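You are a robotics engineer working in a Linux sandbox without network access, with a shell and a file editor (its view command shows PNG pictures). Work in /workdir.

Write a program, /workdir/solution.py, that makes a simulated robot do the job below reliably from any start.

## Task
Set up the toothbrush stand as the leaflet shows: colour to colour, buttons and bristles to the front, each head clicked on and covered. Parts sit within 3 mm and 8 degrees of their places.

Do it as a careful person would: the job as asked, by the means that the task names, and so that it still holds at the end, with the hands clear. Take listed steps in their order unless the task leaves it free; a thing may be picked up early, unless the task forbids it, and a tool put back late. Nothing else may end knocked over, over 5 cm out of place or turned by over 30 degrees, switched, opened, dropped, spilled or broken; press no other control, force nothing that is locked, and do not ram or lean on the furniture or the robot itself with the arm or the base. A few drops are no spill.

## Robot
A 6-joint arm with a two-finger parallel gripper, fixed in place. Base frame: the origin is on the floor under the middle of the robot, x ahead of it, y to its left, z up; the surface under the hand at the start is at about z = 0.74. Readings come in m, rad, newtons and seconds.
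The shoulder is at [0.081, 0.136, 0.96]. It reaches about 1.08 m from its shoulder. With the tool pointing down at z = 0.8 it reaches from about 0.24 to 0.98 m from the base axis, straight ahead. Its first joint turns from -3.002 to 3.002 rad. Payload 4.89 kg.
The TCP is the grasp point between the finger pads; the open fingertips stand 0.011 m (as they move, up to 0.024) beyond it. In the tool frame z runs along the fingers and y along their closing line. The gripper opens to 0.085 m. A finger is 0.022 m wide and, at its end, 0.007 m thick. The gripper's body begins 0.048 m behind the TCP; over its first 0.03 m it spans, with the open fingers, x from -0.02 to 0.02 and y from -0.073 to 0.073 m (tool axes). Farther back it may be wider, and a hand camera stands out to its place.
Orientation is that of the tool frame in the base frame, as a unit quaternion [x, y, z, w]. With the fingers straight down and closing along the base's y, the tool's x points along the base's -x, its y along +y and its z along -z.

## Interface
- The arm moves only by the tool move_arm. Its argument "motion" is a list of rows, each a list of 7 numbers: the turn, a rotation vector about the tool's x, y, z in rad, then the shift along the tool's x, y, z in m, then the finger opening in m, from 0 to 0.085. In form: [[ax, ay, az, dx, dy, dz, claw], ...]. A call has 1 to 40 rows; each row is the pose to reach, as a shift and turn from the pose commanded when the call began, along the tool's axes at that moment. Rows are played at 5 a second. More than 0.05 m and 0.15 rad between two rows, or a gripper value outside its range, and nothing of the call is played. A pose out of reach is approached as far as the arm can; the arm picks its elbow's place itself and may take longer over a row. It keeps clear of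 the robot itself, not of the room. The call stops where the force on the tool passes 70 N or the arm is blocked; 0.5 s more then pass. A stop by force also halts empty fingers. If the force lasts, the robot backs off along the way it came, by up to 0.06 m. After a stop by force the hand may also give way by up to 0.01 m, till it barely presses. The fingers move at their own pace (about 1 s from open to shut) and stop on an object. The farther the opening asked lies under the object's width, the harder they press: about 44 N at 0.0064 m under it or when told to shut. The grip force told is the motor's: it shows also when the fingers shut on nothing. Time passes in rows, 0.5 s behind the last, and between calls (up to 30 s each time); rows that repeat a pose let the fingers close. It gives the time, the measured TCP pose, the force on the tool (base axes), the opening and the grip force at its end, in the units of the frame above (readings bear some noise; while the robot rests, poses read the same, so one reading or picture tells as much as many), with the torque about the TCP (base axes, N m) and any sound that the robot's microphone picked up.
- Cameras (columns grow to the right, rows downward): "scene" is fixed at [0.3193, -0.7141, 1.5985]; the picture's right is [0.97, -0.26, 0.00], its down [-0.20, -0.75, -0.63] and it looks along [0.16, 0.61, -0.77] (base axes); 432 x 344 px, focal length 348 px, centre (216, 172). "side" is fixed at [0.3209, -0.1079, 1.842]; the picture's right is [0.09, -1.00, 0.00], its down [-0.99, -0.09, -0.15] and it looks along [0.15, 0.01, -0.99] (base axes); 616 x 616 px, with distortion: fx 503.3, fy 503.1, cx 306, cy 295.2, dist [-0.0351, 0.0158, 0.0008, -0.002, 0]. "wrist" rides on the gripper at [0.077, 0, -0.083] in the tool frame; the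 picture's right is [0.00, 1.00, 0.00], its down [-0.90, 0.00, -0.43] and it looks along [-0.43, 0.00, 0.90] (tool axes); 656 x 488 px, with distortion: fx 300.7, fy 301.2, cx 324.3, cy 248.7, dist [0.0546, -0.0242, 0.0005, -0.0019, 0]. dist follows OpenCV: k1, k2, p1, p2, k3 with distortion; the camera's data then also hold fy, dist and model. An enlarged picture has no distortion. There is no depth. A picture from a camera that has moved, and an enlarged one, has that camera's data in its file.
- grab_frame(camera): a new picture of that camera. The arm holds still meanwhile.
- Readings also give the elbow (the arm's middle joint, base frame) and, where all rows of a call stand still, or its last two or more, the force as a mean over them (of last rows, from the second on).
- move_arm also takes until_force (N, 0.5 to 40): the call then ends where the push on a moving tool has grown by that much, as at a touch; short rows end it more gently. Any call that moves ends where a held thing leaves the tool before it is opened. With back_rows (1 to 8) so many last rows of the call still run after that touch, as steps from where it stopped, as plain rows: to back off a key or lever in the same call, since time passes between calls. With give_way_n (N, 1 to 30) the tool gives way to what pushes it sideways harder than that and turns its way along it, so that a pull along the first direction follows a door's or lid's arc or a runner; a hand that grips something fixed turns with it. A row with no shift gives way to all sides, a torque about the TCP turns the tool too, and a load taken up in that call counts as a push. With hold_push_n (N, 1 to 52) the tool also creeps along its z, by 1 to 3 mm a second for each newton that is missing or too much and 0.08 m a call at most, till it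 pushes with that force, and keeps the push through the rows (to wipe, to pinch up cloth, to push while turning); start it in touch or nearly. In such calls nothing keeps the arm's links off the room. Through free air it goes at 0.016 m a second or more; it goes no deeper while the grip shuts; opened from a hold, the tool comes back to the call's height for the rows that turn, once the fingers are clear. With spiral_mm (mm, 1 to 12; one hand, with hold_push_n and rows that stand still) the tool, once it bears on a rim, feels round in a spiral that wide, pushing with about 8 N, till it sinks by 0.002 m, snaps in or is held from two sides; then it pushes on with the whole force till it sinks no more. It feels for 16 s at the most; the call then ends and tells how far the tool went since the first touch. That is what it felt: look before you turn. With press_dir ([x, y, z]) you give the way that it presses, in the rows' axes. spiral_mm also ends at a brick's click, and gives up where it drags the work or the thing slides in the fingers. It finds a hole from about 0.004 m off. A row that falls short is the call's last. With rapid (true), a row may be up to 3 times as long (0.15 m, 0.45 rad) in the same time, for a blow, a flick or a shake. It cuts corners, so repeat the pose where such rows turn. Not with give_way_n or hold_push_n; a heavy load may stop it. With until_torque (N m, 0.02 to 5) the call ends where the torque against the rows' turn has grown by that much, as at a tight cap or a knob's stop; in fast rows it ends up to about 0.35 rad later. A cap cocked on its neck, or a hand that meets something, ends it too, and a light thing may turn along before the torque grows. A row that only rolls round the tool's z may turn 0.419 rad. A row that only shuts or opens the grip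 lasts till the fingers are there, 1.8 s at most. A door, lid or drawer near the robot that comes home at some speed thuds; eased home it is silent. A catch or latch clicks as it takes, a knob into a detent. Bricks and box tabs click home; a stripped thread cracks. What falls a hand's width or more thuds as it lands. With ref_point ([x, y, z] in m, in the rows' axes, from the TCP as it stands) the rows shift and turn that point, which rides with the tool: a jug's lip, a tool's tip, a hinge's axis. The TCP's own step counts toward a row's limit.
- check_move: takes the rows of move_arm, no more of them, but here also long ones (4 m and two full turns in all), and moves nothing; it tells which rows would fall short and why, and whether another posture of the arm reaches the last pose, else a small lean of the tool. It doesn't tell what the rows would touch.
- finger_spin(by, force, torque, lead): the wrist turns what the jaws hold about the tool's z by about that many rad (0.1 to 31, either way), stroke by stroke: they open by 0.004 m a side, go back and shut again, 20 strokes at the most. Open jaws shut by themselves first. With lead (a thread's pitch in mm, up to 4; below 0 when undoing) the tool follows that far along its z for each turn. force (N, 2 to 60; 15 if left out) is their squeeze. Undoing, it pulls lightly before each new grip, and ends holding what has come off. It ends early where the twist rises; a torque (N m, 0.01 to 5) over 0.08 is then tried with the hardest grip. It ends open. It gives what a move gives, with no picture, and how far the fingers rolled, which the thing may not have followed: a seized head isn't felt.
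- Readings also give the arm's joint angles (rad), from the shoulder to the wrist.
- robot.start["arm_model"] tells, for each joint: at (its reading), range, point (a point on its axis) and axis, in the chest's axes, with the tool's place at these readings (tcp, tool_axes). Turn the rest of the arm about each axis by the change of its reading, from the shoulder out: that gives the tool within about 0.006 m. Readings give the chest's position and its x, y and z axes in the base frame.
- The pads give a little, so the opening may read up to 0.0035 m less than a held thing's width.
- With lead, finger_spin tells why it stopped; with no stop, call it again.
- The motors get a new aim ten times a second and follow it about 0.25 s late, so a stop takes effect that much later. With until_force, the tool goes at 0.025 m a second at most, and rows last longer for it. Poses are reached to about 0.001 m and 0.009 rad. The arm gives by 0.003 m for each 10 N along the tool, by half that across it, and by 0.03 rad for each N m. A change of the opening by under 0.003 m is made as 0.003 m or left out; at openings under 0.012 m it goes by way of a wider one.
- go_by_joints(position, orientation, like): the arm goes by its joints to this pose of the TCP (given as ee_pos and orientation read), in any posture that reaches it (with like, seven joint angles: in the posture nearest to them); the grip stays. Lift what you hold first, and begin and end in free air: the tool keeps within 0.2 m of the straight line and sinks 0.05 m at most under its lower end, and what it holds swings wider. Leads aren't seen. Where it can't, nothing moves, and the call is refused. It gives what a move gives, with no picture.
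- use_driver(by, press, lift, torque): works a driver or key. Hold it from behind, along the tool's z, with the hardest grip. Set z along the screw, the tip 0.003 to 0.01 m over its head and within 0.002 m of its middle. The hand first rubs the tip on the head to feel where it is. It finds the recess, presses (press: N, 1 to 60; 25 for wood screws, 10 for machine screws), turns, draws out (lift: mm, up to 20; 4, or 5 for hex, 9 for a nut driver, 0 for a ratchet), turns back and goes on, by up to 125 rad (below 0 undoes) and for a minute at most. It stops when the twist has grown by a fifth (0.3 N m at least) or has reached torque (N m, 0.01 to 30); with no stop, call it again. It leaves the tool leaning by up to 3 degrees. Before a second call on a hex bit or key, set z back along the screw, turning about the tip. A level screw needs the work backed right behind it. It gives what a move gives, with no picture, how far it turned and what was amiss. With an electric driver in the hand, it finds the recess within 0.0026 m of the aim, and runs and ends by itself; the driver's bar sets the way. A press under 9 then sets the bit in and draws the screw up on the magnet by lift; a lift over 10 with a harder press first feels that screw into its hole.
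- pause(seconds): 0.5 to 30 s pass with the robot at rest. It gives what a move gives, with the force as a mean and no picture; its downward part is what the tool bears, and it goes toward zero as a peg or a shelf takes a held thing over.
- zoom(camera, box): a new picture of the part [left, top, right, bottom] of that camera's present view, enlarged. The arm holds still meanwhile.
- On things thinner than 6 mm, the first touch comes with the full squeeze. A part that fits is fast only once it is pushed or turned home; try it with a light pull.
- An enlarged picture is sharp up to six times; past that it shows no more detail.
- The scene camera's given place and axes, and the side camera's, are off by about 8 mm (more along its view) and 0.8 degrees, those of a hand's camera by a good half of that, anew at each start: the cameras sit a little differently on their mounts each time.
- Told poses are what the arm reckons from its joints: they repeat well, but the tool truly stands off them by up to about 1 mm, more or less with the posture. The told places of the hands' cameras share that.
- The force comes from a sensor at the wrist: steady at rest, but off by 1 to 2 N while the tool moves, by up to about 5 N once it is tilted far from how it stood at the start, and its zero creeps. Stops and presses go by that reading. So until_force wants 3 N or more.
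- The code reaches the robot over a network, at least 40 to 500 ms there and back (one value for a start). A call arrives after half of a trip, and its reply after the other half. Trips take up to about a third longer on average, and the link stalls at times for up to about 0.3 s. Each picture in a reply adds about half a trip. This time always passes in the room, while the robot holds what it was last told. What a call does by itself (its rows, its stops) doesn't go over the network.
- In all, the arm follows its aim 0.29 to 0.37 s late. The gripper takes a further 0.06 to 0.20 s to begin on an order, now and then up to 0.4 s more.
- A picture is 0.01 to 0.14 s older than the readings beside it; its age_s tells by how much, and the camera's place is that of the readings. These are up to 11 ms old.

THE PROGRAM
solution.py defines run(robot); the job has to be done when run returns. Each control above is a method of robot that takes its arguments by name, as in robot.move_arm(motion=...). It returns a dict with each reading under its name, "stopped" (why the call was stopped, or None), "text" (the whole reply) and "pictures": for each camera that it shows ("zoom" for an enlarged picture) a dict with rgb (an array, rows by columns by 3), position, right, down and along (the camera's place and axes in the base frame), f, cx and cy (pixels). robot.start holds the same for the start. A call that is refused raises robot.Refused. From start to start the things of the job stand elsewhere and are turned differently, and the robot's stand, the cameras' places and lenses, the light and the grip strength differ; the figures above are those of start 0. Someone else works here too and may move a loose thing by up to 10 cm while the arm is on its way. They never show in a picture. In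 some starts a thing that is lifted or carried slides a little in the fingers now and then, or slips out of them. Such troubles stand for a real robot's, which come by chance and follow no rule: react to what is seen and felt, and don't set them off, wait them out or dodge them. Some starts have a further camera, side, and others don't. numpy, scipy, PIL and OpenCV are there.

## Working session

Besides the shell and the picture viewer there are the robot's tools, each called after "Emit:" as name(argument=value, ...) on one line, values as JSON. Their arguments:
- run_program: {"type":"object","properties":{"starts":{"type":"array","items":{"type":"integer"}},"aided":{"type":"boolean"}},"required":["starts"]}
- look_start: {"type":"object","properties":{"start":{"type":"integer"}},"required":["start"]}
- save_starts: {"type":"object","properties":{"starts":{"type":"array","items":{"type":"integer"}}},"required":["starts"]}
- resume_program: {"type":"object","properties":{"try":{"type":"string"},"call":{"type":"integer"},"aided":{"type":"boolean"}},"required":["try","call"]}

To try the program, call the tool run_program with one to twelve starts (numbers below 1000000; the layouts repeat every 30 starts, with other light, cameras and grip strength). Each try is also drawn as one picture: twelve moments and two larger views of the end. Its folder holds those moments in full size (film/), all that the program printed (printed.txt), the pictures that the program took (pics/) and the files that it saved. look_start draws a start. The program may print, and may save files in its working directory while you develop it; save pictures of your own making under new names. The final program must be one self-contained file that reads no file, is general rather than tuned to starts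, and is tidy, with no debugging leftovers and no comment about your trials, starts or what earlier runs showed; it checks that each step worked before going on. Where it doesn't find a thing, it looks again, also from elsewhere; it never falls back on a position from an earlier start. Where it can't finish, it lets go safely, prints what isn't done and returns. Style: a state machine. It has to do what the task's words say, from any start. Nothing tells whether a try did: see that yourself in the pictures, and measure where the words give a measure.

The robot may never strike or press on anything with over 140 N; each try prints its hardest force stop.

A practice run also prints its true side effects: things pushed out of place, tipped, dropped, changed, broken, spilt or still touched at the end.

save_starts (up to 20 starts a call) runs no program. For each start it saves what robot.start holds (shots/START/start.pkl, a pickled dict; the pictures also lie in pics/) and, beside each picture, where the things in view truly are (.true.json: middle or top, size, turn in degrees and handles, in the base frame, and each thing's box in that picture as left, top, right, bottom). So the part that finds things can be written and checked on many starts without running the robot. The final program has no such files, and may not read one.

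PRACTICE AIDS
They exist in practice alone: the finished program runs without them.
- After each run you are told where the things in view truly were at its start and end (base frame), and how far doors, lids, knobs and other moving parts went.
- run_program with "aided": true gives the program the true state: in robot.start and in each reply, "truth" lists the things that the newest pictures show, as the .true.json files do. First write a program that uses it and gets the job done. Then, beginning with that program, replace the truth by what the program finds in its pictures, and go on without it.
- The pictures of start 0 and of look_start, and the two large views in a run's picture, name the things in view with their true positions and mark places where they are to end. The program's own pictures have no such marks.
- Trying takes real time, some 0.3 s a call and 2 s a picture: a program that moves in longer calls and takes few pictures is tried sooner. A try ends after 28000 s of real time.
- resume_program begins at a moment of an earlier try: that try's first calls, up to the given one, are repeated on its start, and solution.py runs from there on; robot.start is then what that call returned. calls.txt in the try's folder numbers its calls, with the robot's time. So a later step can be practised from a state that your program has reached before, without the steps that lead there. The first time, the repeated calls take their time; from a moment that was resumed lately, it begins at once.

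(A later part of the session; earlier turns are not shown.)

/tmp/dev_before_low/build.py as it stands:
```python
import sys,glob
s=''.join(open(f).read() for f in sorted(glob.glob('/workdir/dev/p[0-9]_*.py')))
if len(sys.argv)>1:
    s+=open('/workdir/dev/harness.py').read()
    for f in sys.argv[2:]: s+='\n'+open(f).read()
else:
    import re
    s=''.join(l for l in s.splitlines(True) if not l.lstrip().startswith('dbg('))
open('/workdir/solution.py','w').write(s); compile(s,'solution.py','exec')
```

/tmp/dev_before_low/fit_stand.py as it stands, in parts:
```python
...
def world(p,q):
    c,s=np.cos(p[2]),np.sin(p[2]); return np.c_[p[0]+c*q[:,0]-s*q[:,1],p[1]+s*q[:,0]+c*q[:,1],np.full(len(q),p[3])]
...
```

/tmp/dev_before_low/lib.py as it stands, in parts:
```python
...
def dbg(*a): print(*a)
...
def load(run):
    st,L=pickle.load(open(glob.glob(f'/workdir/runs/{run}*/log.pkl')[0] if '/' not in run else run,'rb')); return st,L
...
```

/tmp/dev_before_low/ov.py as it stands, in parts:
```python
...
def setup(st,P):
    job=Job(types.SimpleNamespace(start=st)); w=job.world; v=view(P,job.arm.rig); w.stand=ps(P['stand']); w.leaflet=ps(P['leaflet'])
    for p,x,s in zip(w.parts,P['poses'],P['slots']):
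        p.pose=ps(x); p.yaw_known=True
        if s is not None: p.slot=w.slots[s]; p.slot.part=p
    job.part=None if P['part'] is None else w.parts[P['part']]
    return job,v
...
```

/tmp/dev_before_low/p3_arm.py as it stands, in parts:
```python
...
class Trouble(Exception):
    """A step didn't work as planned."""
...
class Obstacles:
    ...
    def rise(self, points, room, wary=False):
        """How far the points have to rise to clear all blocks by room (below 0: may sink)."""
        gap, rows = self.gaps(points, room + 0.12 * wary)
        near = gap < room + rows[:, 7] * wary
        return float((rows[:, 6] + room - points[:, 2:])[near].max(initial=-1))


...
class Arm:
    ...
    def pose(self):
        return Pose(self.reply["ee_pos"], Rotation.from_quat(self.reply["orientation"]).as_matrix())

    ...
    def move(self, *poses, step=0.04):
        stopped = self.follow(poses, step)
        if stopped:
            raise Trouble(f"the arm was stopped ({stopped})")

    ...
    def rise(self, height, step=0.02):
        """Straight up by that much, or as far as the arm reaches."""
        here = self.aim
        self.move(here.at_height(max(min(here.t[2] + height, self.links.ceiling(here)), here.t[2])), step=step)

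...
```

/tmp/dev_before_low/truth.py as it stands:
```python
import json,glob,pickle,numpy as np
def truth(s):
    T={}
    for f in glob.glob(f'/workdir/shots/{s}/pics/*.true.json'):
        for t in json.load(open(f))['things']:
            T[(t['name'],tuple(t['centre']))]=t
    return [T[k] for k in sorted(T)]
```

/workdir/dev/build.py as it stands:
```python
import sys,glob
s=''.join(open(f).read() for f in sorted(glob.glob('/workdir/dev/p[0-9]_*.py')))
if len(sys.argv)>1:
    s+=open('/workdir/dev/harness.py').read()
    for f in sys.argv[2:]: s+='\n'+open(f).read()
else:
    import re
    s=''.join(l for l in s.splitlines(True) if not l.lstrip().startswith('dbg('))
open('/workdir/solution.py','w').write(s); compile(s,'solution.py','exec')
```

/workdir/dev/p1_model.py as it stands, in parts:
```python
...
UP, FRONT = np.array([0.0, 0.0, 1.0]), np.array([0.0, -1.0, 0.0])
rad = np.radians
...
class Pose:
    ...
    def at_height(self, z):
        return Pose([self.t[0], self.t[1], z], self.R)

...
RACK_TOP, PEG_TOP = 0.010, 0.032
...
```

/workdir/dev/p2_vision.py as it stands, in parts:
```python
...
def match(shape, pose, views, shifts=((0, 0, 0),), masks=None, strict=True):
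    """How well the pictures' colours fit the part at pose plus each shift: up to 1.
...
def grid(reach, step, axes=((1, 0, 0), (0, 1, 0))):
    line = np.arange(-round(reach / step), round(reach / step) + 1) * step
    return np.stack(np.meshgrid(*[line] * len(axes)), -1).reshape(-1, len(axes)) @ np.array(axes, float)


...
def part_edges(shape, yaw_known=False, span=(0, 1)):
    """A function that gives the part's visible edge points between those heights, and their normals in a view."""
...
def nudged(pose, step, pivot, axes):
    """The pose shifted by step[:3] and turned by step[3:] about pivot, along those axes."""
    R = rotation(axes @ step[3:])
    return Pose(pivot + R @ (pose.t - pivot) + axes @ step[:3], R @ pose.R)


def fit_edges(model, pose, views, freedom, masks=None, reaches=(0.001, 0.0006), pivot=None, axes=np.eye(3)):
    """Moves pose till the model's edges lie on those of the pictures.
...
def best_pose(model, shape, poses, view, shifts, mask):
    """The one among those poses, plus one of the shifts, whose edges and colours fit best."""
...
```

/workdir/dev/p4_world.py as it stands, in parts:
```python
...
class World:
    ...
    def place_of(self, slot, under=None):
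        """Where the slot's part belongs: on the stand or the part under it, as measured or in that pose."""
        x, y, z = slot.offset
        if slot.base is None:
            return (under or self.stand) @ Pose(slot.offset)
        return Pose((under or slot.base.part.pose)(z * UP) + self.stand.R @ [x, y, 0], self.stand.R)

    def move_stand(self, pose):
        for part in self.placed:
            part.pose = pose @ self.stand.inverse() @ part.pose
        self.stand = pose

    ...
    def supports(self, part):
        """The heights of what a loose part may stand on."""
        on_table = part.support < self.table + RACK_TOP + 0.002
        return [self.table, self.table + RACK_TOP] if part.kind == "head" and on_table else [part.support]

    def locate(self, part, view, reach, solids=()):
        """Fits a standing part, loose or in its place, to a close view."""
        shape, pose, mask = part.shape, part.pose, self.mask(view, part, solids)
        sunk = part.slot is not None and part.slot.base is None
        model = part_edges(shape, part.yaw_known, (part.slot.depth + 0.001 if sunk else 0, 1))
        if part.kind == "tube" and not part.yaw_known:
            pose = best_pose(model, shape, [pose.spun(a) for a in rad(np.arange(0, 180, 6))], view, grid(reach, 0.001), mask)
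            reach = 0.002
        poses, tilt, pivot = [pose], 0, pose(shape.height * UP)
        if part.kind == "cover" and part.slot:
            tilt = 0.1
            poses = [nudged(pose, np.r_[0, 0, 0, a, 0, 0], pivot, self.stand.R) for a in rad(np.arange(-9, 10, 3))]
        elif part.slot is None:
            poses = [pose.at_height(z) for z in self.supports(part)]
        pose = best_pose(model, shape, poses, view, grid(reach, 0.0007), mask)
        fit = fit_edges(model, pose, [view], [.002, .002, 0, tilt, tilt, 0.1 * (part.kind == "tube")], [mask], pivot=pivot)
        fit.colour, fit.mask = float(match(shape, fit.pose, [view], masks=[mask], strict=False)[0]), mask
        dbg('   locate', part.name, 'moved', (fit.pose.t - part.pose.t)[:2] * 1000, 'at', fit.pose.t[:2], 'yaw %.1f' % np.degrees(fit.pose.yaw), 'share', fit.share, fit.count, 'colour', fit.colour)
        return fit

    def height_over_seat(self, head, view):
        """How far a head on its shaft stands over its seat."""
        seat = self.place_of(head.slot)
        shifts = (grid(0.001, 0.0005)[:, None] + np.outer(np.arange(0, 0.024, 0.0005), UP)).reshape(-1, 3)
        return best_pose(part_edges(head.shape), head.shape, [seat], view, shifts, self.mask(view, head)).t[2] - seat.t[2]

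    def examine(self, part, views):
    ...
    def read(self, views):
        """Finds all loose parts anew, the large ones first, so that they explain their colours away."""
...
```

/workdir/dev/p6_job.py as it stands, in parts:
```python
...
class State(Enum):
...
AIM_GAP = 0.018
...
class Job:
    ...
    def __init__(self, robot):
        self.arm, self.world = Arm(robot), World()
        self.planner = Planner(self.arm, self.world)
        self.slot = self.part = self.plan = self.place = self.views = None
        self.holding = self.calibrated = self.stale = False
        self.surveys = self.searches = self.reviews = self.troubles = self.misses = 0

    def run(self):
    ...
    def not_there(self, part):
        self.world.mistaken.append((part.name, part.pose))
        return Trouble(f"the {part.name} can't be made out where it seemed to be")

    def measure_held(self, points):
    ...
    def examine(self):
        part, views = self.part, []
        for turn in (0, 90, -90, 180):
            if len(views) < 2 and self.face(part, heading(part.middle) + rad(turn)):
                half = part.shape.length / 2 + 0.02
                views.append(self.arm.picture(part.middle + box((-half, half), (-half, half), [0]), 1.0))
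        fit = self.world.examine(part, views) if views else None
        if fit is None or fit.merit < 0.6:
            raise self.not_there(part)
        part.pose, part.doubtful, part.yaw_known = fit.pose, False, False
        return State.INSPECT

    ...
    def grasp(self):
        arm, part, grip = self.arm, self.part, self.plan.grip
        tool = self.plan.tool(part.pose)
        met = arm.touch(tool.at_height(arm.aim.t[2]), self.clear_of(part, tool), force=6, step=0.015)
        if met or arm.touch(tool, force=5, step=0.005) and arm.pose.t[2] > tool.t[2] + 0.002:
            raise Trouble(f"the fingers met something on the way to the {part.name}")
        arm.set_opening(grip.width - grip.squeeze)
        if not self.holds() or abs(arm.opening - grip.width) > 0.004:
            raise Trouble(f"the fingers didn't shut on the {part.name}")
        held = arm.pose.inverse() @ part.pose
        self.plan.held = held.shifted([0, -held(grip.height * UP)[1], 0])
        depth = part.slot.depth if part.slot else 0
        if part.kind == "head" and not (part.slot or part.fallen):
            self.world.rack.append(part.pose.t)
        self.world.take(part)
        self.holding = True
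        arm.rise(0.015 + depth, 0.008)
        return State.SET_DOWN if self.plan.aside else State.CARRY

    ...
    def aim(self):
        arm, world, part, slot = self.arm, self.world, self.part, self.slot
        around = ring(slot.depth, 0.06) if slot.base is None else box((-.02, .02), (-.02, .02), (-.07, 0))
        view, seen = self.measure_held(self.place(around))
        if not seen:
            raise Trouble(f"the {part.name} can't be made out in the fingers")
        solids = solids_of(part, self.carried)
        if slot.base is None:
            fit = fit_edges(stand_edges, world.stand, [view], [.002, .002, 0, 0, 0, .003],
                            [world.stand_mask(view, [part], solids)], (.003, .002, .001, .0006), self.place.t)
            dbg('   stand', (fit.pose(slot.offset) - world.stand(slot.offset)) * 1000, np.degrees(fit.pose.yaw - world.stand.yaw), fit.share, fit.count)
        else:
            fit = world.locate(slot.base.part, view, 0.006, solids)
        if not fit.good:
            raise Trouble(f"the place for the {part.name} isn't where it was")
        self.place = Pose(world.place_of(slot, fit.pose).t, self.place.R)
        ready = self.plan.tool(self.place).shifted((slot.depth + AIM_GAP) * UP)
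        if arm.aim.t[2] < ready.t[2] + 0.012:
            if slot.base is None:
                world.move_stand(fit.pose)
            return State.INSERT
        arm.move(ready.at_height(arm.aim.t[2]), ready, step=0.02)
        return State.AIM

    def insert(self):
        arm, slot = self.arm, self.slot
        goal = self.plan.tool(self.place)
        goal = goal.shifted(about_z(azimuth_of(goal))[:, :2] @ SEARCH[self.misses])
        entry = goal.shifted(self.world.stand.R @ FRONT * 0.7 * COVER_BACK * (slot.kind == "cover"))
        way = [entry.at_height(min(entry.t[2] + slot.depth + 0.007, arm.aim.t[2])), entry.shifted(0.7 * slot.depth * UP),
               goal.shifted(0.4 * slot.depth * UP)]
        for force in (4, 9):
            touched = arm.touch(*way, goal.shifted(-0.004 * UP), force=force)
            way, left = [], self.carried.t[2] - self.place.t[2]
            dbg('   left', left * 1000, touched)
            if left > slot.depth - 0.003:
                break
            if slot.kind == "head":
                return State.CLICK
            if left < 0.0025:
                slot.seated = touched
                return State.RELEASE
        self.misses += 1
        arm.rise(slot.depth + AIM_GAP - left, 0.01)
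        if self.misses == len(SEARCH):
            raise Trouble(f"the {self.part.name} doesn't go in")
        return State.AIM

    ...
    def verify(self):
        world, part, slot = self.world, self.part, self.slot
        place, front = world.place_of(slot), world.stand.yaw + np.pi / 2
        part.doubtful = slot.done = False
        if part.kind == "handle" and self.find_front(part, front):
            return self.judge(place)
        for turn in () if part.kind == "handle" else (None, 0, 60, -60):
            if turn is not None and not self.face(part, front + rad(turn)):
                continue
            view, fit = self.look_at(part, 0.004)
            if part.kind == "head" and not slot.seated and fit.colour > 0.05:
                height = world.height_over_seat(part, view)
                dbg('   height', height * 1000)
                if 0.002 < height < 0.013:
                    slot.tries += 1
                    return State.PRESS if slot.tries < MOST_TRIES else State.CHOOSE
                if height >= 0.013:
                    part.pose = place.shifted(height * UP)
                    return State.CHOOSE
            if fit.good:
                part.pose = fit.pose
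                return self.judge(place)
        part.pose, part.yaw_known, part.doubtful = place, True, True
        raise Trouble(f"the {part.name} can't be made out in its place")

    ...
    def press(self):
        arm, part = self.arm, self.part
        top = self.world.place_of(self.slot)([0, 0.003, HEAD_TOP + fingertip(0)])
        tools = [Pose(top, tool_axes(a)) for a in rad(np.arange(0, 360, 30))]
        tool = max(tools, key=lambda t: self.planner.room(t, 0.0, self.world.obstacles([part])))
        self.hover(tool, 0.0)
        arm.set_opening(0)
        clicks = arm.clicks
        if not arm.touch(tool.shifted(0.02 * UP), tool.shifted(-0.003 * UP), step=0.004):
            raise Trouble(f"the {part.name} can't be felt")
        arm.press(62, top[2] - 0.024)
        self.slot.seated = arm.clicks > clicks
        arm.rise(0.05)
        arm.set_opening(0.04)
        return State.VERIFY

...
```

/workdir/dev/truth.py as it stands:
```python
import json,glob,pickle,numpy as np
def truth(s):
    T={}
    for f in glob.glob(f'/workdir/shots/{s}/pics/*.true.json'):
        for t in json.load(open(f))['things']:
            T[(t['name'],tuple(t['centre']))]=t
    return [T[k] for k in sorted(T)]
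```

View /tmp/m.png

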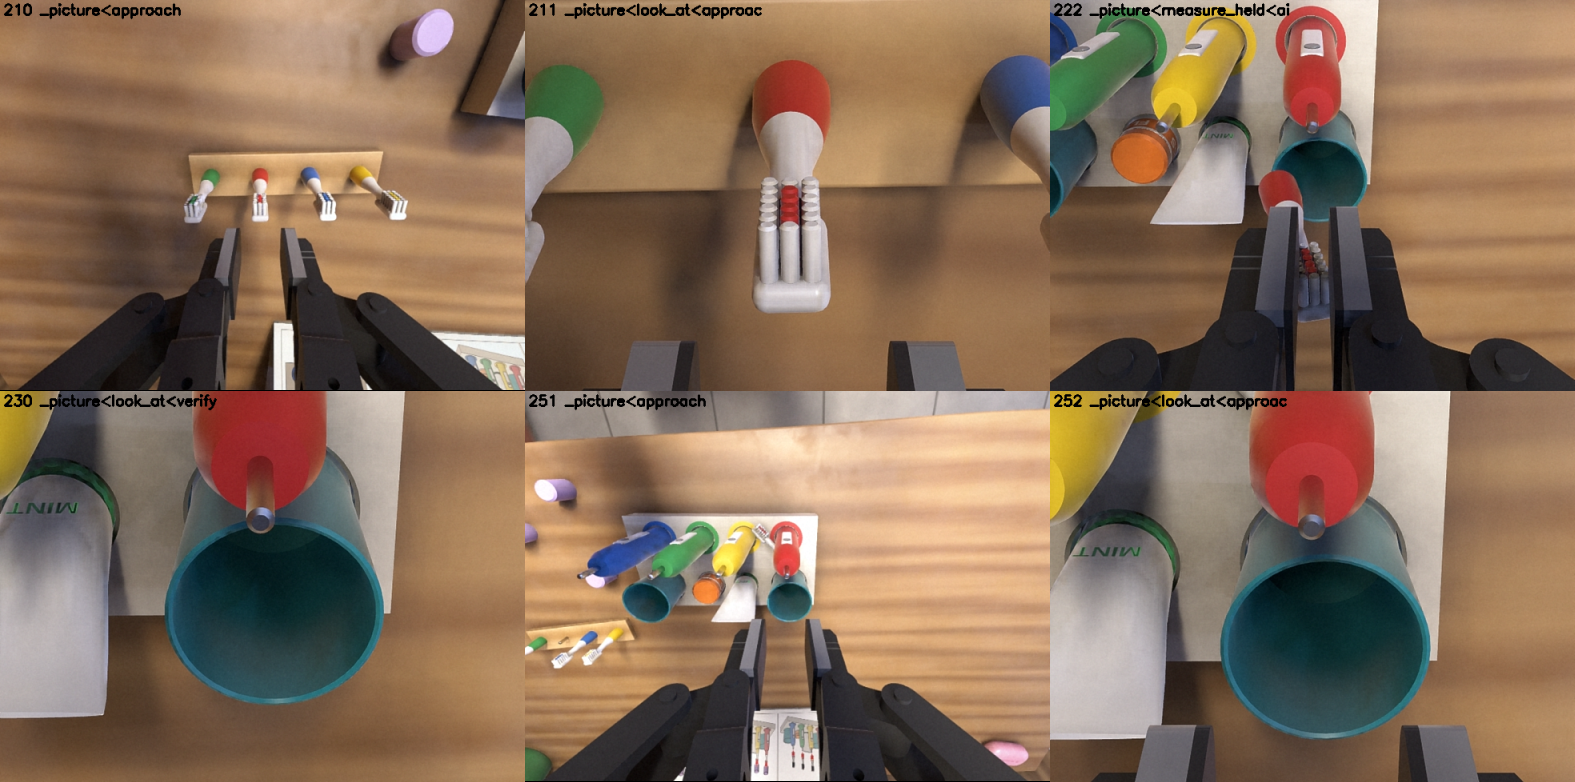

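```bash
cd /workdir && grep -nE "TROUBLE|TRUE.*tilt': [1-9][0-9]| low " runs/025_start47/dbg.txt | cut -c1-200 | head -40; n=$(grep -n "== INSPECT cover on the red" runs/025_start47/dbg.txt | head -1 | cut -d: -f1); sed -n "$n,$((n+80))p" runs/025_start47/dbg.txt | grep -vE "play|there" | cut -c1-200; grep -E "locate red (head|handle)" runs/025_start47/dbg.txt | head -20 | cut -c1-160
```

```text
66:[43]    low [3, 3, 3, 3, 3, 6, 6, 6, 6, 6, 6, 6, 6]
103:[58]    low [5, 5, 5, 5, 5, 6, 6, 6, 6, 6]
138:[73]    low [3, 3, 3, 3, 3, 3, 3, 3, 3, 3, 3, 3, 3, 3, 3, 3, 3, 3, 3, 3, 3, 3, 3, 3, 3, 6, 6, 6, 6, 6, 6, 6, 6, 6]
176:[90]    low [3, 3, 3, 3, 3, 3, 3, 3, 3, 3, 3, 6, 6, 6, 8, 8, 8]
221:[110]    low [3, 3, 3, 3, 3, 3, 3, 3, 3, 3, 3, 3, 3, 3, 3, 3, 6, 6, 6, 6, 6, 6]
264:[130]    low [3, 3, 3, 3, 3, 3, 3, 3, 3, 3, 6, 7, 9, 9, 9, 7, 7, 7, 6, 6, 6, 6, 3, 3, 3, 3, 3, 3, 6, 6, 6, 6]
331:[161]    low [3, 3, 3, 3, 3, 3, 3, 3, 3, 3, 3, 3, 3, 3, 3, 3, 3, 6, 7, 7, 9, 9, 9, 7, 7, 6, 6, 6, 6, 6, 6, 6, 6]
372:[179]    low [3, 3, 3, 3, 3, 3, 3, 3, 3, 6, 7, 7, 7, 7, 6, 6, 6, 6, 6]
416:[198]    low [6, 6, 6, 3, 3, 3, 3, 3, 3, 3, 3, 6, 9, 17, 19, 20, 20]
468:[226]    low [6, 6, 6, 6, 6, 6, 9, 14, 15, 19, 20, 20]
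531:[259]    low [6, 6, 6, 3, 3, 3, 3, 3, 3, 3, 3, 3, 3, 12, 17, 19, 20, 20]
533:[260] !! TROUBLE CARRY the arm was stopped (stopped in row 15: the held thing left the tool; the commanded pose is now the measured one)
539:[264]    TRUE green brush head [ 0.593 -0.126  0.746] -135.0000 {'tilt': 92, 'foot_top_z': [0.737, 0.756]}
598:[308]    low [3, 3, 3, 3, 3, 3, 3, 3, 3, 3, 3, 3, 3, 3, 3, 3, 3, 3, 3, 3, 3, 3, 5, 5]
600:[309] !! TROUBLE SET_DOWN the arm was stopped (stopped in row 19: the held thing left the tool; the commanded pose is now the measured one)
607:[314]    TRUE green brush head [ 0.567 -0.423  0.746] -144.0000 {'tilt': 92, 'foot_top_z': [0.737, 0.756]}
652:[347]    low [4, 3, 3, 4, 5]
699:[371]    low [6, 6, 6, 6, 3, 3, 3, 3, 3, 3, 3, 3, 3, 3, 3, 3, 3, 3, 3, 3, 3, 3, 8, 14, 15, 19, 20, 20]
757:[403]    low [6, 6, 6, 3, 3, 3, 3, 3, 11, 15, 17, 17, 20, 20]
799:[426]    low [3, 3, 3, 3, 3, 3, 3, 3, 16, 19, 20, 24, 24, 24, 25, 25]
843:[443]    low [25, 25, 25]
883:[458]    low [25, 25]
922:[473]    low [25, 25, 25]
961:[488]    low [25, 25, 25]
1000:[503]    low [25, 25, 25]
1039:[518]    low [25, 25, 25]
1078:[533]    low [25, 25, 25]
1117:[548]    low [25, 25, 25]
1156:[563]    low [25, 25, 25]
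1195:[578]    low [25, 25, 25]
1234:[593]    low [25, 25, 25]
1265:[608]    low [3, 3, 3, 3, 3, 3, 15, 15, 15, 15, 17, 24, 24, 25, 25]
1300:[623]    low [3, 3, 3, 3, 3, 3, 3, 3, 3, 3, 15, 15, 15, 15, 15, 20, 24, 25, 25]
1344:[643]    low [3, 3, 3, 3, 3, 3, 3, 3, 5, 6, 6, 6, 6, 6, 3, 3, 3, 3, 3, 14, 14, 17, 24, 25, 25]
[418] == INSPECT cover on the red head t 778.4000
[418] == APPROACH cover on the red head t 778.4000
[418]    plan 0.0290  az -45.0000 tilt 0.0000
[422]    locate cover moved [-0.8073 -0.4909] at [ 0.4221 -0.1938] yaw 0.0 share 0.8780 108 colour 0.9116
[422] == GRASP cover on the red head t 788.0000
[426] == CARRY cover on the red head t 800.8000
[426]    low [3, 3, 3, 3, 3, 3, 3, 3, 16, 19, 20, 24, 24, 24, 25, 25]
[428] == AIM cover on the red head t 808.4000
[429]    TRUE head cover [ 0.478 -0.009  1.004] -34.0000 {'tilt': 0, 'foot_top_z': [0.988, 1.021]}
[429]    held cover | foot [ 0.1 -0.1 -0.1] turn [0.1 0.1] share 0.92 83 | foot [ 0.1 -0.1 -0.1] turn [0.1 0.1] share 0.92 83 | foot [ 0.1 -0.1 -0.1] turn [0.1 0. ] share 0.92 83
[429]    locate red head moved [0.5066 2.2405] at [ 0.4795 -0.0083] yaw 11.8 share 0.7529 64 colour 0.0712
[430] == AIM cover on the red head t 810.0000
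[431]    TRUE head cover [ 0.479 -0.008  0.99 ] -34.0000 {'tilt': 0, 'foot_top_z': [0.973, 1.006]}
[431]    held cover | foot [-0.1  0.   0. ] turn [0.  0.1] share 0.93 84 | foot [-0.1  0.   0. ] turn [0.  0.1] share 0.93 84 | foot [ 0.1  0.  -0.1] turn [ 0. -0.] share 0.93 84
[431]    locate red head moved [0.3357 2.2926] at [ 0.4793 -0.0082] yaw 11.8 share 0.8400 63 colour 0.1067
[431] == INSERT cover on the red head t 810.0000
[432]    left 0.5088 True
[432] == RELEASE cover on the red head t 815.5000
[434] == VERIFY cover on the red head t 818.9000
[435]    TRUE head cover [ 0.479 -0.006  0.941] -34.0000 {'tilt': 3, 'foot_top_z': [0.924, 0.959]}
[435]    locate cover moved [-0.0008  1.4112] at [ 0.479  -0.0056] yaw 146.8 share 0.8889 112 colour 0.6332
[435]    VERIFY cover on the red head off 4.1695 lean 2.5627 angle 2.5627 seated True
[435] == CHOOSE cover on the red head t 818.9000
[435] == INSPECT cover on the red head t 818.9000
[435] == APPROACH cover on the red head t 818.9000
[435]    plan 0.0290  az -93.2211 tilt 0.0000
[439]    locate cover moved [-0.7155  0.5032] at [ 0.4785 -0.0059] yaw 146.8 share 0.9380 121 colour 0.7163
[439] == GRASP cover on the red head t 827.5000
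[443] == CARRY cover on the red head t 836.8000
[443]    low [25, 25, 25]
[444] == AIM cover on the red head t 838.8000
[445]    held cover | foot [-0.3 -0.2  0.6] turn [-0.2 -0.1] share 0.94 76 | foot [-0.4 -0.2  0.7] turn [-0.2 -0.1] share 0.94 76 | foot [-0.3 -0.2  0.8] turn [-0.2 -0.2] share 0.94 76
[445]    locate red head moved [-0.3292  2.7054] at [ 0.4786 -0.0078] yaw 11.8 share 0.7344 47 colour 0.5717
[446] == AIM cover on the red head t 840.3000
[447]    held cover | foot [ 0.1 -0.  -0.1] turn [-0.1  0. ] share 0.94 76 | foot [ 0.2 -0.  -0.2] turn [-0.1  0. ] share 0.96 78 | foot [ 0.1 -0.  -0.1] turn [-0.1 -0.1] share 0.94 76
[447]    locate red head moved [-0.209  2.431] at [ 0.4787 -0.0081] yaw 11.8 share 0.8507 57 colour 0.6794
[447] == INSERT cover on the red head t 840.3000
[448]    left 0.3567 True
[448] == RELEASE cover on the red head t 845.6000
[450] == VERIFY cover on the red head t 848.7000
[451]    locate cover moved [-0.2007  0.8915] at [ 0.4783 -0.006 ] yaw 161.8 share 0.9134 116 colour 0.9141
[451]    VERIFY cover on the red head off 3.7171 lean 2.8958 angle 2.8958 seated True
[451] == CHOOSE cover on the red head t 848.7000
[451] == INSPECT cover on the red head t 848.7000
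[451] == APPROACH cover on the red head t 848.7000
[451]    plan 0.0290  az -78.2169 tilt 0.0000
[100]    locate red handle moved [-1.6501 -1.2419] at [0.431  0.3419] yaw 0.0 share 0.8267 167 colour 0.6957
[102]    locate red handle moved [0.3384 0.49  ] at [0.4313 0.3424] yaw -91.6 share 0.7861 158 colour 0.7361
[106]    locate red handle moved [0.1292 0.1796] at [0.4314 0.3426] yaw -92.9 share 0.8442 130 colour 0.7574
[119]    locate red handle moved [-0.0654  0.3233] at [ 0.4788 -0.0082] yaw 11.2 share 0.6220 102 colour 0.5626
[191]    locate red head moved [1.413  0.6695] at [ 0.5862 -0.2744] yaw 0.0 share 0.9091 70 colour 1.0454
[194]    locate red head moved [-0.3399  0.3903] at [ 0.5859 -0.274 ] yaw -97.6 share 0.7941 81 colour 0.8458
[200]    locate red handle moved [-0.738  -1.6016] at [ 0.4783 -0.0081] yaw 10.9 share 0.6518 73 colour 0.4149
[202]    locate red handle moved [-0.8705 -1.5119] at [ 0.4782 -0.008 ] yaw 10.9 share 0.6842 65 colour 0.4086
[215]    locate red head moved [ 0.2937 -0.5675] at [ 0.4785 -0.0086] yaw 11.2 share 0.7129 72 colour -0.0389
[217]    locate red head moved [ 0.2266 -0.4705] at [ 0.4784 -0.0085] yaw 11.2 share 0.8917 107 colour 0.1802
[429]    locate red head moved [0.5066 2.2405] at [ 0.4795 -0.0083] yaw 11.8 share 0.7529 64 colour 0.0712
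[431]    locate red head moved [0.3357 2.2926] at [ 0.4793 -0.0082] yaw 11.8 share 0.8400 63 colour 0.1067
[445]    locate red head moved [-0.3292  2.7054] at [ 0.4786 -0.0078] yaw 11.8 share 0.7344 47 colour 0.5717
[447]    locate red head moved [-0.209  2.431] at [ 0.4787 -0.0081] yaw 11.8 share 0.8507 57 colour 0.6794
[460]    locate red head moved [0.0474 2.1325] at [ 0.479  -0.0084] yaw 11.8 share 0.8125 52 colour 0.5532
[462]    locate red head moved [-0.142   2.2386] at [ 0.4788 -0.0083] yaw 11.8 share 0.9242 61 colour 0.6933
[475]    locate red head moved [-0.0243  2.1633] at [ 0.4789 -0.0084] yaw 11.8 share 0.9375 60 colour 0.5836
[477]    locate red head moved [0.0117 2.1019] at [ 0.479  -0.0084] yaw 11.8 share 0.9403 63 colour 0.7061
[490]    locate red head moved [-0.2813  2.3246] at [ 0.4787 -0.0082] yaw 11.8 share 0.8750 56 colour 0.5327
[492]    locate red head moved [-0.1289  2.2489] at [ 0.4788 -0.0083] yaw 11.8 share 0.9394 62 colour 0.6998
```

```bash
cd /workdir && cat runs/02[235]_*/dbg.txt | awk '/== INSERT/{k=$4; if($5=="handle"||$5=="head"||$5=="cup")k=$5} / left /{if($2=="left") print k,$3,$4}' | python3 -c "
import sys,collections,numpy as np
d=collections.defaultdict(list)
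for l in sys.stdin:
    n,s,c=l.split(); d[n,c].append(float(s))
for n,v in sorted(d.items()): print(n,len(v),np.percentile(v,[0,2,10,50,90,98,100]).round(1))
"; grep -B12 -A8 "no room to take" runs/025_start37/dbg.txt | cut -c1-200
```

```text
('cover', 'True') 100 [-0.3  0.2  0.3  0.6  0.9  1.1  1.1]
('cup', 'True') 46 [-0.1 -0.1  0.   0.2  0.4  0.7  1.8]
('floss', 'True') 25 [-0.4 -0.4 -0.2  0.   0.3 17.2 17.4]
('handle', 'True') 100 [-0.7 -0.7 -0.6 -0.2  0.1 18.6 19. ]
('head', 'False') 1 [-4.1 -4.1 -4.1 -4.1 -4.1 -4.1 -4.1]
('head', 'True') 94 [12.6 12.9 13.8 15.1 15.9 20.3 21.2]
('tube', 'True') 23 [-1.2 -1.1 -0.7  0.4  0.9  1.8  2.2]
[209]    play 5  [ 0.677  -0.1594  1.0169] e [-0.4 -0.1 -0.1] F [0.4, 1.1, 0.0] w 0.0211 g 0.0000  
[209] == VERIFY red head t 389.0000
[210]    TRUE red brush head [ 0.678 -0.159  0.919] 108.0000 {'tilt': 0, 'foot_top_z': [0.883, 0.955]}
[210]    locate red head moved [ 0.1911 -0.4989] at [ 0.6774 -0.1594] yaw 108.0 share 0.8208 87 colour 0.5487
[210]    VERIFY red head off 1.0168 lean 0.0000 angle 0.0000 seated True
[210] == CHOOSE red head t 389.0000
[210] == INSPECT yellow head t 389.0000
[211]    play 20  [ 0.4923 -0.2435  0.9966] e [ 0.1  0.4 -0.3] F [-0.2, 1.6, 0.7] w 0.0211 g 0.0000  
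[212]    play 3  [ 0.4735 -0.2523  0.9954] e [-0.2  0.1  0.5] F [-0.1, -0.1, 1.3] w 0.0211 g 0.1000  
[213]    locate yellow head moved [ 4.6445 -3.489 ] at [ 0.5748 -0.3013] yaw 0.0 share 0.6711 51 colour 0.9106
[213]    front -82.0521 1.8563 0.8098
[213] == APPROACH yellow head t 395.5000
[213] !! TROUBLE APPROACH there is no room to take the yellow head
[213] == RECOVER yellow head t 395.5000
[213] == SURVEY yellow head t 395.5000
[214]    play 6  [ 0.4528 -0.0804  1.0801] e [-0.2 -0.5  0. ] F [-0.2, 0.7, 0.3] w 0.0851 g 0.0000  
[216]    play 9  [ 0.3075 -0.3419  1.0802] e [-0.3 -0.1  0.1] F [-0.2, 0.8, 1.6] w 0.0851 g 0.0000  
[218]    play 8  [ 0.5203 -0.4674  1.0791] e [ 0.1  1.  -1. ] F [-0.7, 1.0, 0.6] w 0.0851 g 0.1000  
[220]    play 7  [ 0.6579 -0.2929  1.0803] e [ 0.1 -0.   0.2] F [-0.1, -0.1, 0.7] w 0.0851 g 0.0000  
[222]    play 8  [ 0.7186 -0.0498  1.0806] e [0.4 0.4 0.5] F [-0.8, 0.2, 0.8] w 0.0851 g 0.0000  
[224]    play 9  [0.6571 0.2394 1.0805] e [-0.7 -0.   0.4] F [-0.8, 0.3, 0.5] w 0.0851 g 0.0000  
```

```bash
cd /workdir/dev && cat > t_sup.py <<'E'
from ov import *
import lib
lib.dbg=lambda *a:None
out=[]
for run in sys.argv[1:]:
    st,L=load(run)
    for P in L:
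        if 'look_at' in P['tag'] and 'verify' not in P['tag'] and P['part'] is not None and P['part']>=12 and P['slots'][P['part']] is None:
            job,v=setup(st,P); w=job.world; p=job.part; p.yaw_known='find_front' not in P['tag']
            if p.pose.t[2]<w.table+0.005 and w.stand is not None and run.endswith(('47','43')): continue
            r=[]
            for z in (w.table,w.table+RACK_TOP):
                w.supports=lambda part,z=z:[z]; f=w.locate(p,v,0.008); r+=[f.share,f.colour]
            out.append((run,P['call'],p.yaw_known,*r))
for known in (False,True):
    a=np.array([o[3:] for o in out if o[2]==known]); print(known,len(a),'rack share',np.percentile(a[:,2],[0,2,10,50]).round(2),'rack-table share',np.percentile(a[:,2]-a[:,0],[0,2,10,50,90]).round(2),'merit',np.percentile(a[:,2]-a[:,0]+.3*(a[:,3]-a[:,1]),[0,2,10,50,90]).round(2))
for o in out:
    if o[5]-o[3]<0.03: print(o[:3],np.round(o[3:],2))
E
python3 t_sup.py 025_start33 025_start45 025_start47 025_start32 025_start37 025_start43 025_start48 025_start49 023_start39 023_start40 023_start44 022_start41 022_start36; cd ..; cat runs/02[235]_*/dbg.txt | awk '/==/{k=$3" "$5} /play/{if(k=="CARRY head"||k=="AIM head"){for(i=1;i<=NF;i++) if($i=="w") print $(i+1)}}' | sort | uniq -c; grep -h "read .* head" runs/023_start33/dbg.txt | head -8; cat runs/02[235]_*/dbg.txt | grep -E "read .* head" | python3 -c "
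import sys,re,numpy as np
d=[]
for l in sys.stdin:
    g=re.findall(r'\(([-\d.]+), \[([^\]]+)\], (\d+)\)',l)
    if len(g)==2 and g[0][2]==g[1][2]=='0':
        a,b=[np.array(x[1].split(','),float) for x in g]
        if np.linalg.norm(a-b)<.016 and abs(a[2]-b[2])>.005: d.append((float(g[0][0])-float(g[1][0]))*np.sign(a[2]-b[2]))
print('survey rack-table',len(d),np.percentile(d,[0,1,5,25,50]))"
```

```text
False 56 rack share [0.85 0.86 0.88 0.95] rack-table share [0.12 0.12 0.24 0.35 0.48] merit [0.12 0.12 0.24 0.35 0.48]
True 86 rack share [0.39 0.47 0.77 0.86] rack-table share [-0.59 -0.36  0.15  0.3   0.48] merit [-0.6  -0.36  0.15  0.3   0.48]
('023_start44', 336, True) [0.97 0.82 0.49 0.8 ]
('023_start44', 338, True) [0.69 0.69 0.39 0.68]
('023_start44', 342, True) [1.   0.98 0.41 0.94]
      2 0.0000
      1 0.0087
     55 0.0107
     95 0.0108
     43 0.0109
      2 0.0112
[15]    read red head (0.68, [0.631, -0.43, 0.786], 0) (0.67, [0.633, -0.433, 0.776], 0)
[15]    read yellow head (0.73, [0.641, -0.345, 0.776], 0) (0.66, [0.64, -0.343, 0.786], 0)
[15]    read green head (0.8, [0.629, -0.478, 0.776], 0) (0.72, [0.626, -0.474, 0.786], 0)
[15]    read blue head (0.68, [0.638, -0.389, 0.776], 0) (0.63, [0.637, -0.387, 0.786], 0)
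[36]    read red head (0.76, [0.626, -0.43, 0.786], 0) (0.6, [0.627, -0.433, 0.776], 0)
[36]    read yellow head (0.93, [0.635, -0.343, 0.786], 0) (0.74, [0.636, -0.344, 0.776], 0)
[36]    read green head (0.74, [0.623, -0.477, 0.776], 0) (0.91, [0.621, -0.474, 0.786], 0)
[36]    read blue head (0.85, [0.631, -0.386, 0.786], 0) (0.69, [0.632, -0.39, 0.776], 0)
survey rack-table 273 [-0.33   -0.2168 -0.07    0.17    0.2   ]
```

```bash
cd /workdir/dev && python3 - <<'E'
def sub(f,a,b):
    s=open(f).read(); assert s.count(a)==1,(f,a,s.count(a)); open(f,'w').write(s.replace(a,b))
sub('p4_world.py','''        poses, tilt, pivot = [pose], 0, pose(shape.height * UP)
        if part.kind == "cover" and part.slot:
            tilt = 0.1
            poses = [nudged(pose, np.r_[0, 0, 0, a, 0, 0], pivot, self.stand.R) for a in rad(np.arange(-9, 10, 3))]
        elif part.slot is None:
            poses = [pose.at_height(z) for z in self.supports(part)]
        pose = best_pose(model, shape, poses, view, grid(reach, 0.0007), mask)
        fit = fit_edges(model, pose, [view], [.002, .002, 0, tilt, tilt, 0.1 * (part.kind == "tube")], [mask], pivot=pivot)
        fit.colour, fit.mask = float(match(shape, fit.pose, [view], masks=[mask], strict=False)[0]), mask
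''','''        hangs, pivot, fits = part.kind == "cover" and part.slot is not None, pose(shape.height * UP), []
        freedom = [.002, .002, 0, 0.1 * hangs, 0.1 * hangs, 0.1 * (part.kind == "tube")]
        for level in [pose] if part.slot else [pose.at_height(z) for z in self.supports(part)]:
            poses = [nudged(level, np.r_[0, 0, 0, rad(a), 0, 0], pivot, self.stand.R) for a in (range(-9, 10, 3) if hangs else [0])]
            fits.append(fit_edges(model, best_pose(model, shape, poses, view, grid(reach, 0.0007), mask), [view], freedom, [mask], pivot=pivot))
        fit = max(fits, key=lambda f: f.share)
        fit.colour, fit.mask = float(match(shape, fit.pose, [view], masks=[mask], strict=False)[0]), mask
''')
sub('p4_world.py','''        """How far a head on its shaft stands over its seat."""
        seat = self.place_of(head.slot)
        shifts = (grid(0.001, 0.0005)[:, None] + np.outer(np.arange(0, 0.024, 0.0005), UP)).reshape(-1, 3)
        return best_pose(part_edges(head.shape), head.shape, [seat], view, shifts, self.mask(view, head)).t[2] - seat.t[2]
''','''        """How far a head on its shaft stands over its seat; 0 if the view doesn't show it there."""
        seat, model, mask = self.place_of(head.slot), part_edges(head.shape, True), self.mask(view, head)
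        shifts = (grid(0.001, 0.0005)[:, None] + np.outer(np.arange(0, 0.024, 0.0005), UP)).reshape(-1, 3)
        pose = best_pose(model, head.shape, [seat], view, shifts, mask)
        fit = fit_edges(model, pose, [view], [.0005, .0005, .0005, 0, 0, 0], [mask])
        dbg('   over seat', (pose.t[2] - seat.t[2]) * 1000, 'share', fit.share, fit.count)
        return pose.t[2] - seat.t[2] if fit.good else 0.0
''')
sub('p6_job.py','''            if part.kind == "head" and not slot.seated and fit.colour > 0.05:
                height = world.height_over_seat(part, view)
                dbg('   height', height * 1000)
''','''            if part.kind == "head" and not slot.seated:
                height = world.height_over_seat(part, view)
''')
sub('p6_job.py','''        self.world.mistaken.append((part.name, part.pose))
''','''        self.world.mistaken.append((part.name, part.pose))
        part.doubtful = True
''')
sub('p6_job.py','''            raise Trouble(f"the {part.name} can't be felt")''','''            raise self.not_there(part)''')
sub('p6_job.py','''        depth = part.slot.depth if part.slot else 0
        if part.kind == "head" and not (part.slot or part.fallen):
            self.world.rack.append(part.pose.t)
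''','''        depth = part.slot.depth if part.slot else 0
        if part.kind == "head" and not (part.slot or part.fallen) and part.support > self.world.table + RACK_TOP / 2:
            depth = PEG_TOP - RACK_TOP
            self.world.rack.append(part.pose.t)
''')
sub('p6_job.py','''        self.misses = 0
        return State.AIM''','''        self.misses = self.looks = 0
        return State.AIM''')
sub('p6_job.py','self.troubles = self.misses = 0','self.troubles = self.misses = self.looks = 0')
sub('p6_job.py','''        if not seen:
            raise Trouble(f"the {part.name} can't be made out in the fingers")
''','''        self.looks += 1
        if not seen or self.looks > 5 or part.kind == "head" and abs(arm.opening - self.plan.grip.width) > 0.0012:
            raise Trouble(f"the {part.name} doesn't sit well in the fingers")
''')
sub('p6_job.py','''        if arm.aim.t[2] < ready.t[2] + 0.012:
            if slot.base is None:
                world.move_stand(fit.pose)
            return State.INSERT
        arm.move(ready.at_height(arm.aim.t[2]), ready, step=0.02)
        return State.AIM
''','''        dbg('   change', np.linalg.norm(ready(self.load) - arm.aim(self.load), axis=1).max() * 1000)
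        if np.linalg.norm(ready(self.load) - arm.aim(self.load), axis=1).max() > 0.004:
            top = max(ready.t[2], arm.aim.t[2])
            arm.move(arm.aim.at_height(top), ready.at_height(top), ready, step=0.02)
            return State.AIM
        if slot.base is None:
            world.move_stand(fit.pose)
        else:
            slot.base.part.pose = fit.pose
        return State.INSERT
''')
sub('p6_job.py','''            if left > slot.depth - 0.003:
                break
            if slot.kind == "head":
                return State.CLICK
            if left < 0.0025:
                slot.seated = touched
                return State.RELEASE
        self.misses += 1
        arm.rise(slot.depth + AIM_GAP - left, 0.01)''','''            if left > slot.depth - 0.003 or not touched or slot.kind == "head" and left < 0.005:
                break
            if slot.kind == "head":
                return State.CLICK
            if left < 0.0025:
                slot.seated = True
                return State.RELEASE
        self.misses, self.looks = self.misses + 1, 0
        arm.rise(slot.depth + AIM_GAP - left, 0.01)''')
E
cat > t_seat.py <<'E'
from ov import *
import lib
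for run in sys.argv[1:]:
    st,L=load(run)
    for P in L:
        if 'verify' in P['tag'] and P['part']>=12:
            job,v=setup(st,P); print(run,P['call'],job.part.name,end=' '); job.world.height_over_seat(job.part,v)
E
python3 t_seat.py 025_start43 025_start47 025_start32 025_start33; grep -h "CLICK" -A12 ../runs/02[235]_*/dbg.txt | grep -c "snap"; grep -h "== CLICK" ../runs/02[235]_*/dbg.txt | wc -l
```

```text
025_start43 230 red head    over seat 7.499999999999951 share 0.22123893805309736 25
025_start43 497 yellow head    over seat 0.0 share 0.912621359223301 94
025_start43 534 green head    over seat 2.0000000000000018 share 0.8543689320388349 88
025_start43 570 blue head    over seat 0.0 share 0.8155339805825242 84
025_start47 215 red head    over seat 0.0 share 0.7326732673267327 74
025_start47 217 red head    over seat 0.0 share 0.9166666666666666 110
025_start47 244 yellow head    over seat 0.0 share 0.8118811881188119 82
025_start47 392 green head    over seat 0.49999999999994493 share 0.7524752475247525 76
025_start47 394 green head    over seat 0.49999999999994493 share 0.7711864406779662 91
025_start47 418 blue head    over seat 1.4999999999999458 share 0.8712871287128713 88
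025_start32 200 red head    over seat 0.0 share 0.7961165048543689 82
025_start32 225 yellow head    over seat 0.0 share 0.8584905660377359 91
025_start32 249 green head    over seat 0.0 share 0.8823529411764706 90
025_start32 274 blue head    over seat 0.49999999999994493 share 0.8155339805825242 84
025_start33 202 red head    over seat 0.0 share 0.8301886792452831 88
025_start33 229 yellow head    over seat 1.4999999999999458 share 0.9065420560747663 97
025_start33 256 green head    over seat 3.0000000000000027 share 0.9158878504672897 98
025_start33 288 blue head    over seat 2.4999999999999467 share 0.9238095238095239 97
88
90
```

```bash
cd /workdir && sed -i 's/if 0.002 < height < 0.013:/if 0.004 < height < 0.013:/' dev/p6_job.py && grep -E "TROUBLE|TRUE.*tilt': [1-9][0-9]" runs/025_start48/dbg.txt | cut -c1-160; for r in runs/02[235]_*; do awk -v r=$r '/==/{k=$3" "$5} /play/{if(k=="CARRY head"){for(i=1;i<=NF;i++) if($i=="g") g=$(i+1)} if(k=="CLICK head"){f=$0; sub(/.*F \[/,"",f); split(f,a,/[],]/); if(a[3]>m)m=a[3]}} END{if(g)printf "%s g=%s maxF=%s; ", substr(r,6),g,m}' $r/dbg.txt; done; python3 dev/build.py debug
```

```text
[341] !! TROUBLE GRASP the fingers didn't shut on the cover
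[380] !! TROUBLE CARRY the arm was stopped (stopped in row 23: the held thing left the tool; the commanded pose is now the measured one)
[385]    TRUE head cover [ 0.866 -0.072  0.753] 112.0000 {'tilt': 90, 'foot_top_z': [0.739, 0.767]}
[424]    TRUE head cover [0.63  0.11  0.803] 83.0000 {'tilt': 90, 'foot_top_z': [0.79, 0.816]}
[430]    TRUE head cover [0.63  0.109 0.753] 82.0000 {'tilt': 90, 'foot_top_z': [0.739, 0.766]}
022_start32 g=35.2000 maxF= 23.4; 022_start34 g=48.6000 maxF= 23.3; 022_start36 g=47.2000 maxF= 27.4; 022_start38 g=48.2000 maxF= 26.1; 022_start41 g=46.5000 maxF= 28.7; 022_start42 g=46.3000 maxF= 20.0; 022_start46 g=41.8000 maxF= 26.3; 023_start33 g=46.5000 maxF= 31.5; 023_start37 g=42.9000 maxF= 30.4; 023_start39 g=39.7000 maxF= 24.2; 023_start40 g=42.9000 maxF= 24.8; 023_start43 g=47.0000 maxF= 25.5; 023_start44 g=38.9000 maxF= 28.3; 023_start45 g=44.8000 maxF= 27.3; 023_start47 g=44.8000 maxF= 52.8; 025_start32 g=35.5000 maxF= 19.5; 025_start33 g=47.0000 maxF= 32.2; 025_start37 g=43.3000 maxF= 32.0; 025_start43 g=47.2000 maxF= 25.3; 025_start45 g=44.7000 maxF= 27.4; 025_start47 g=44.6000 maxF= 27.2; 025_start48 g=39.6000 maxF= 26.2; 025_start49 g=41.0000 maxF= 26.9; 
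```

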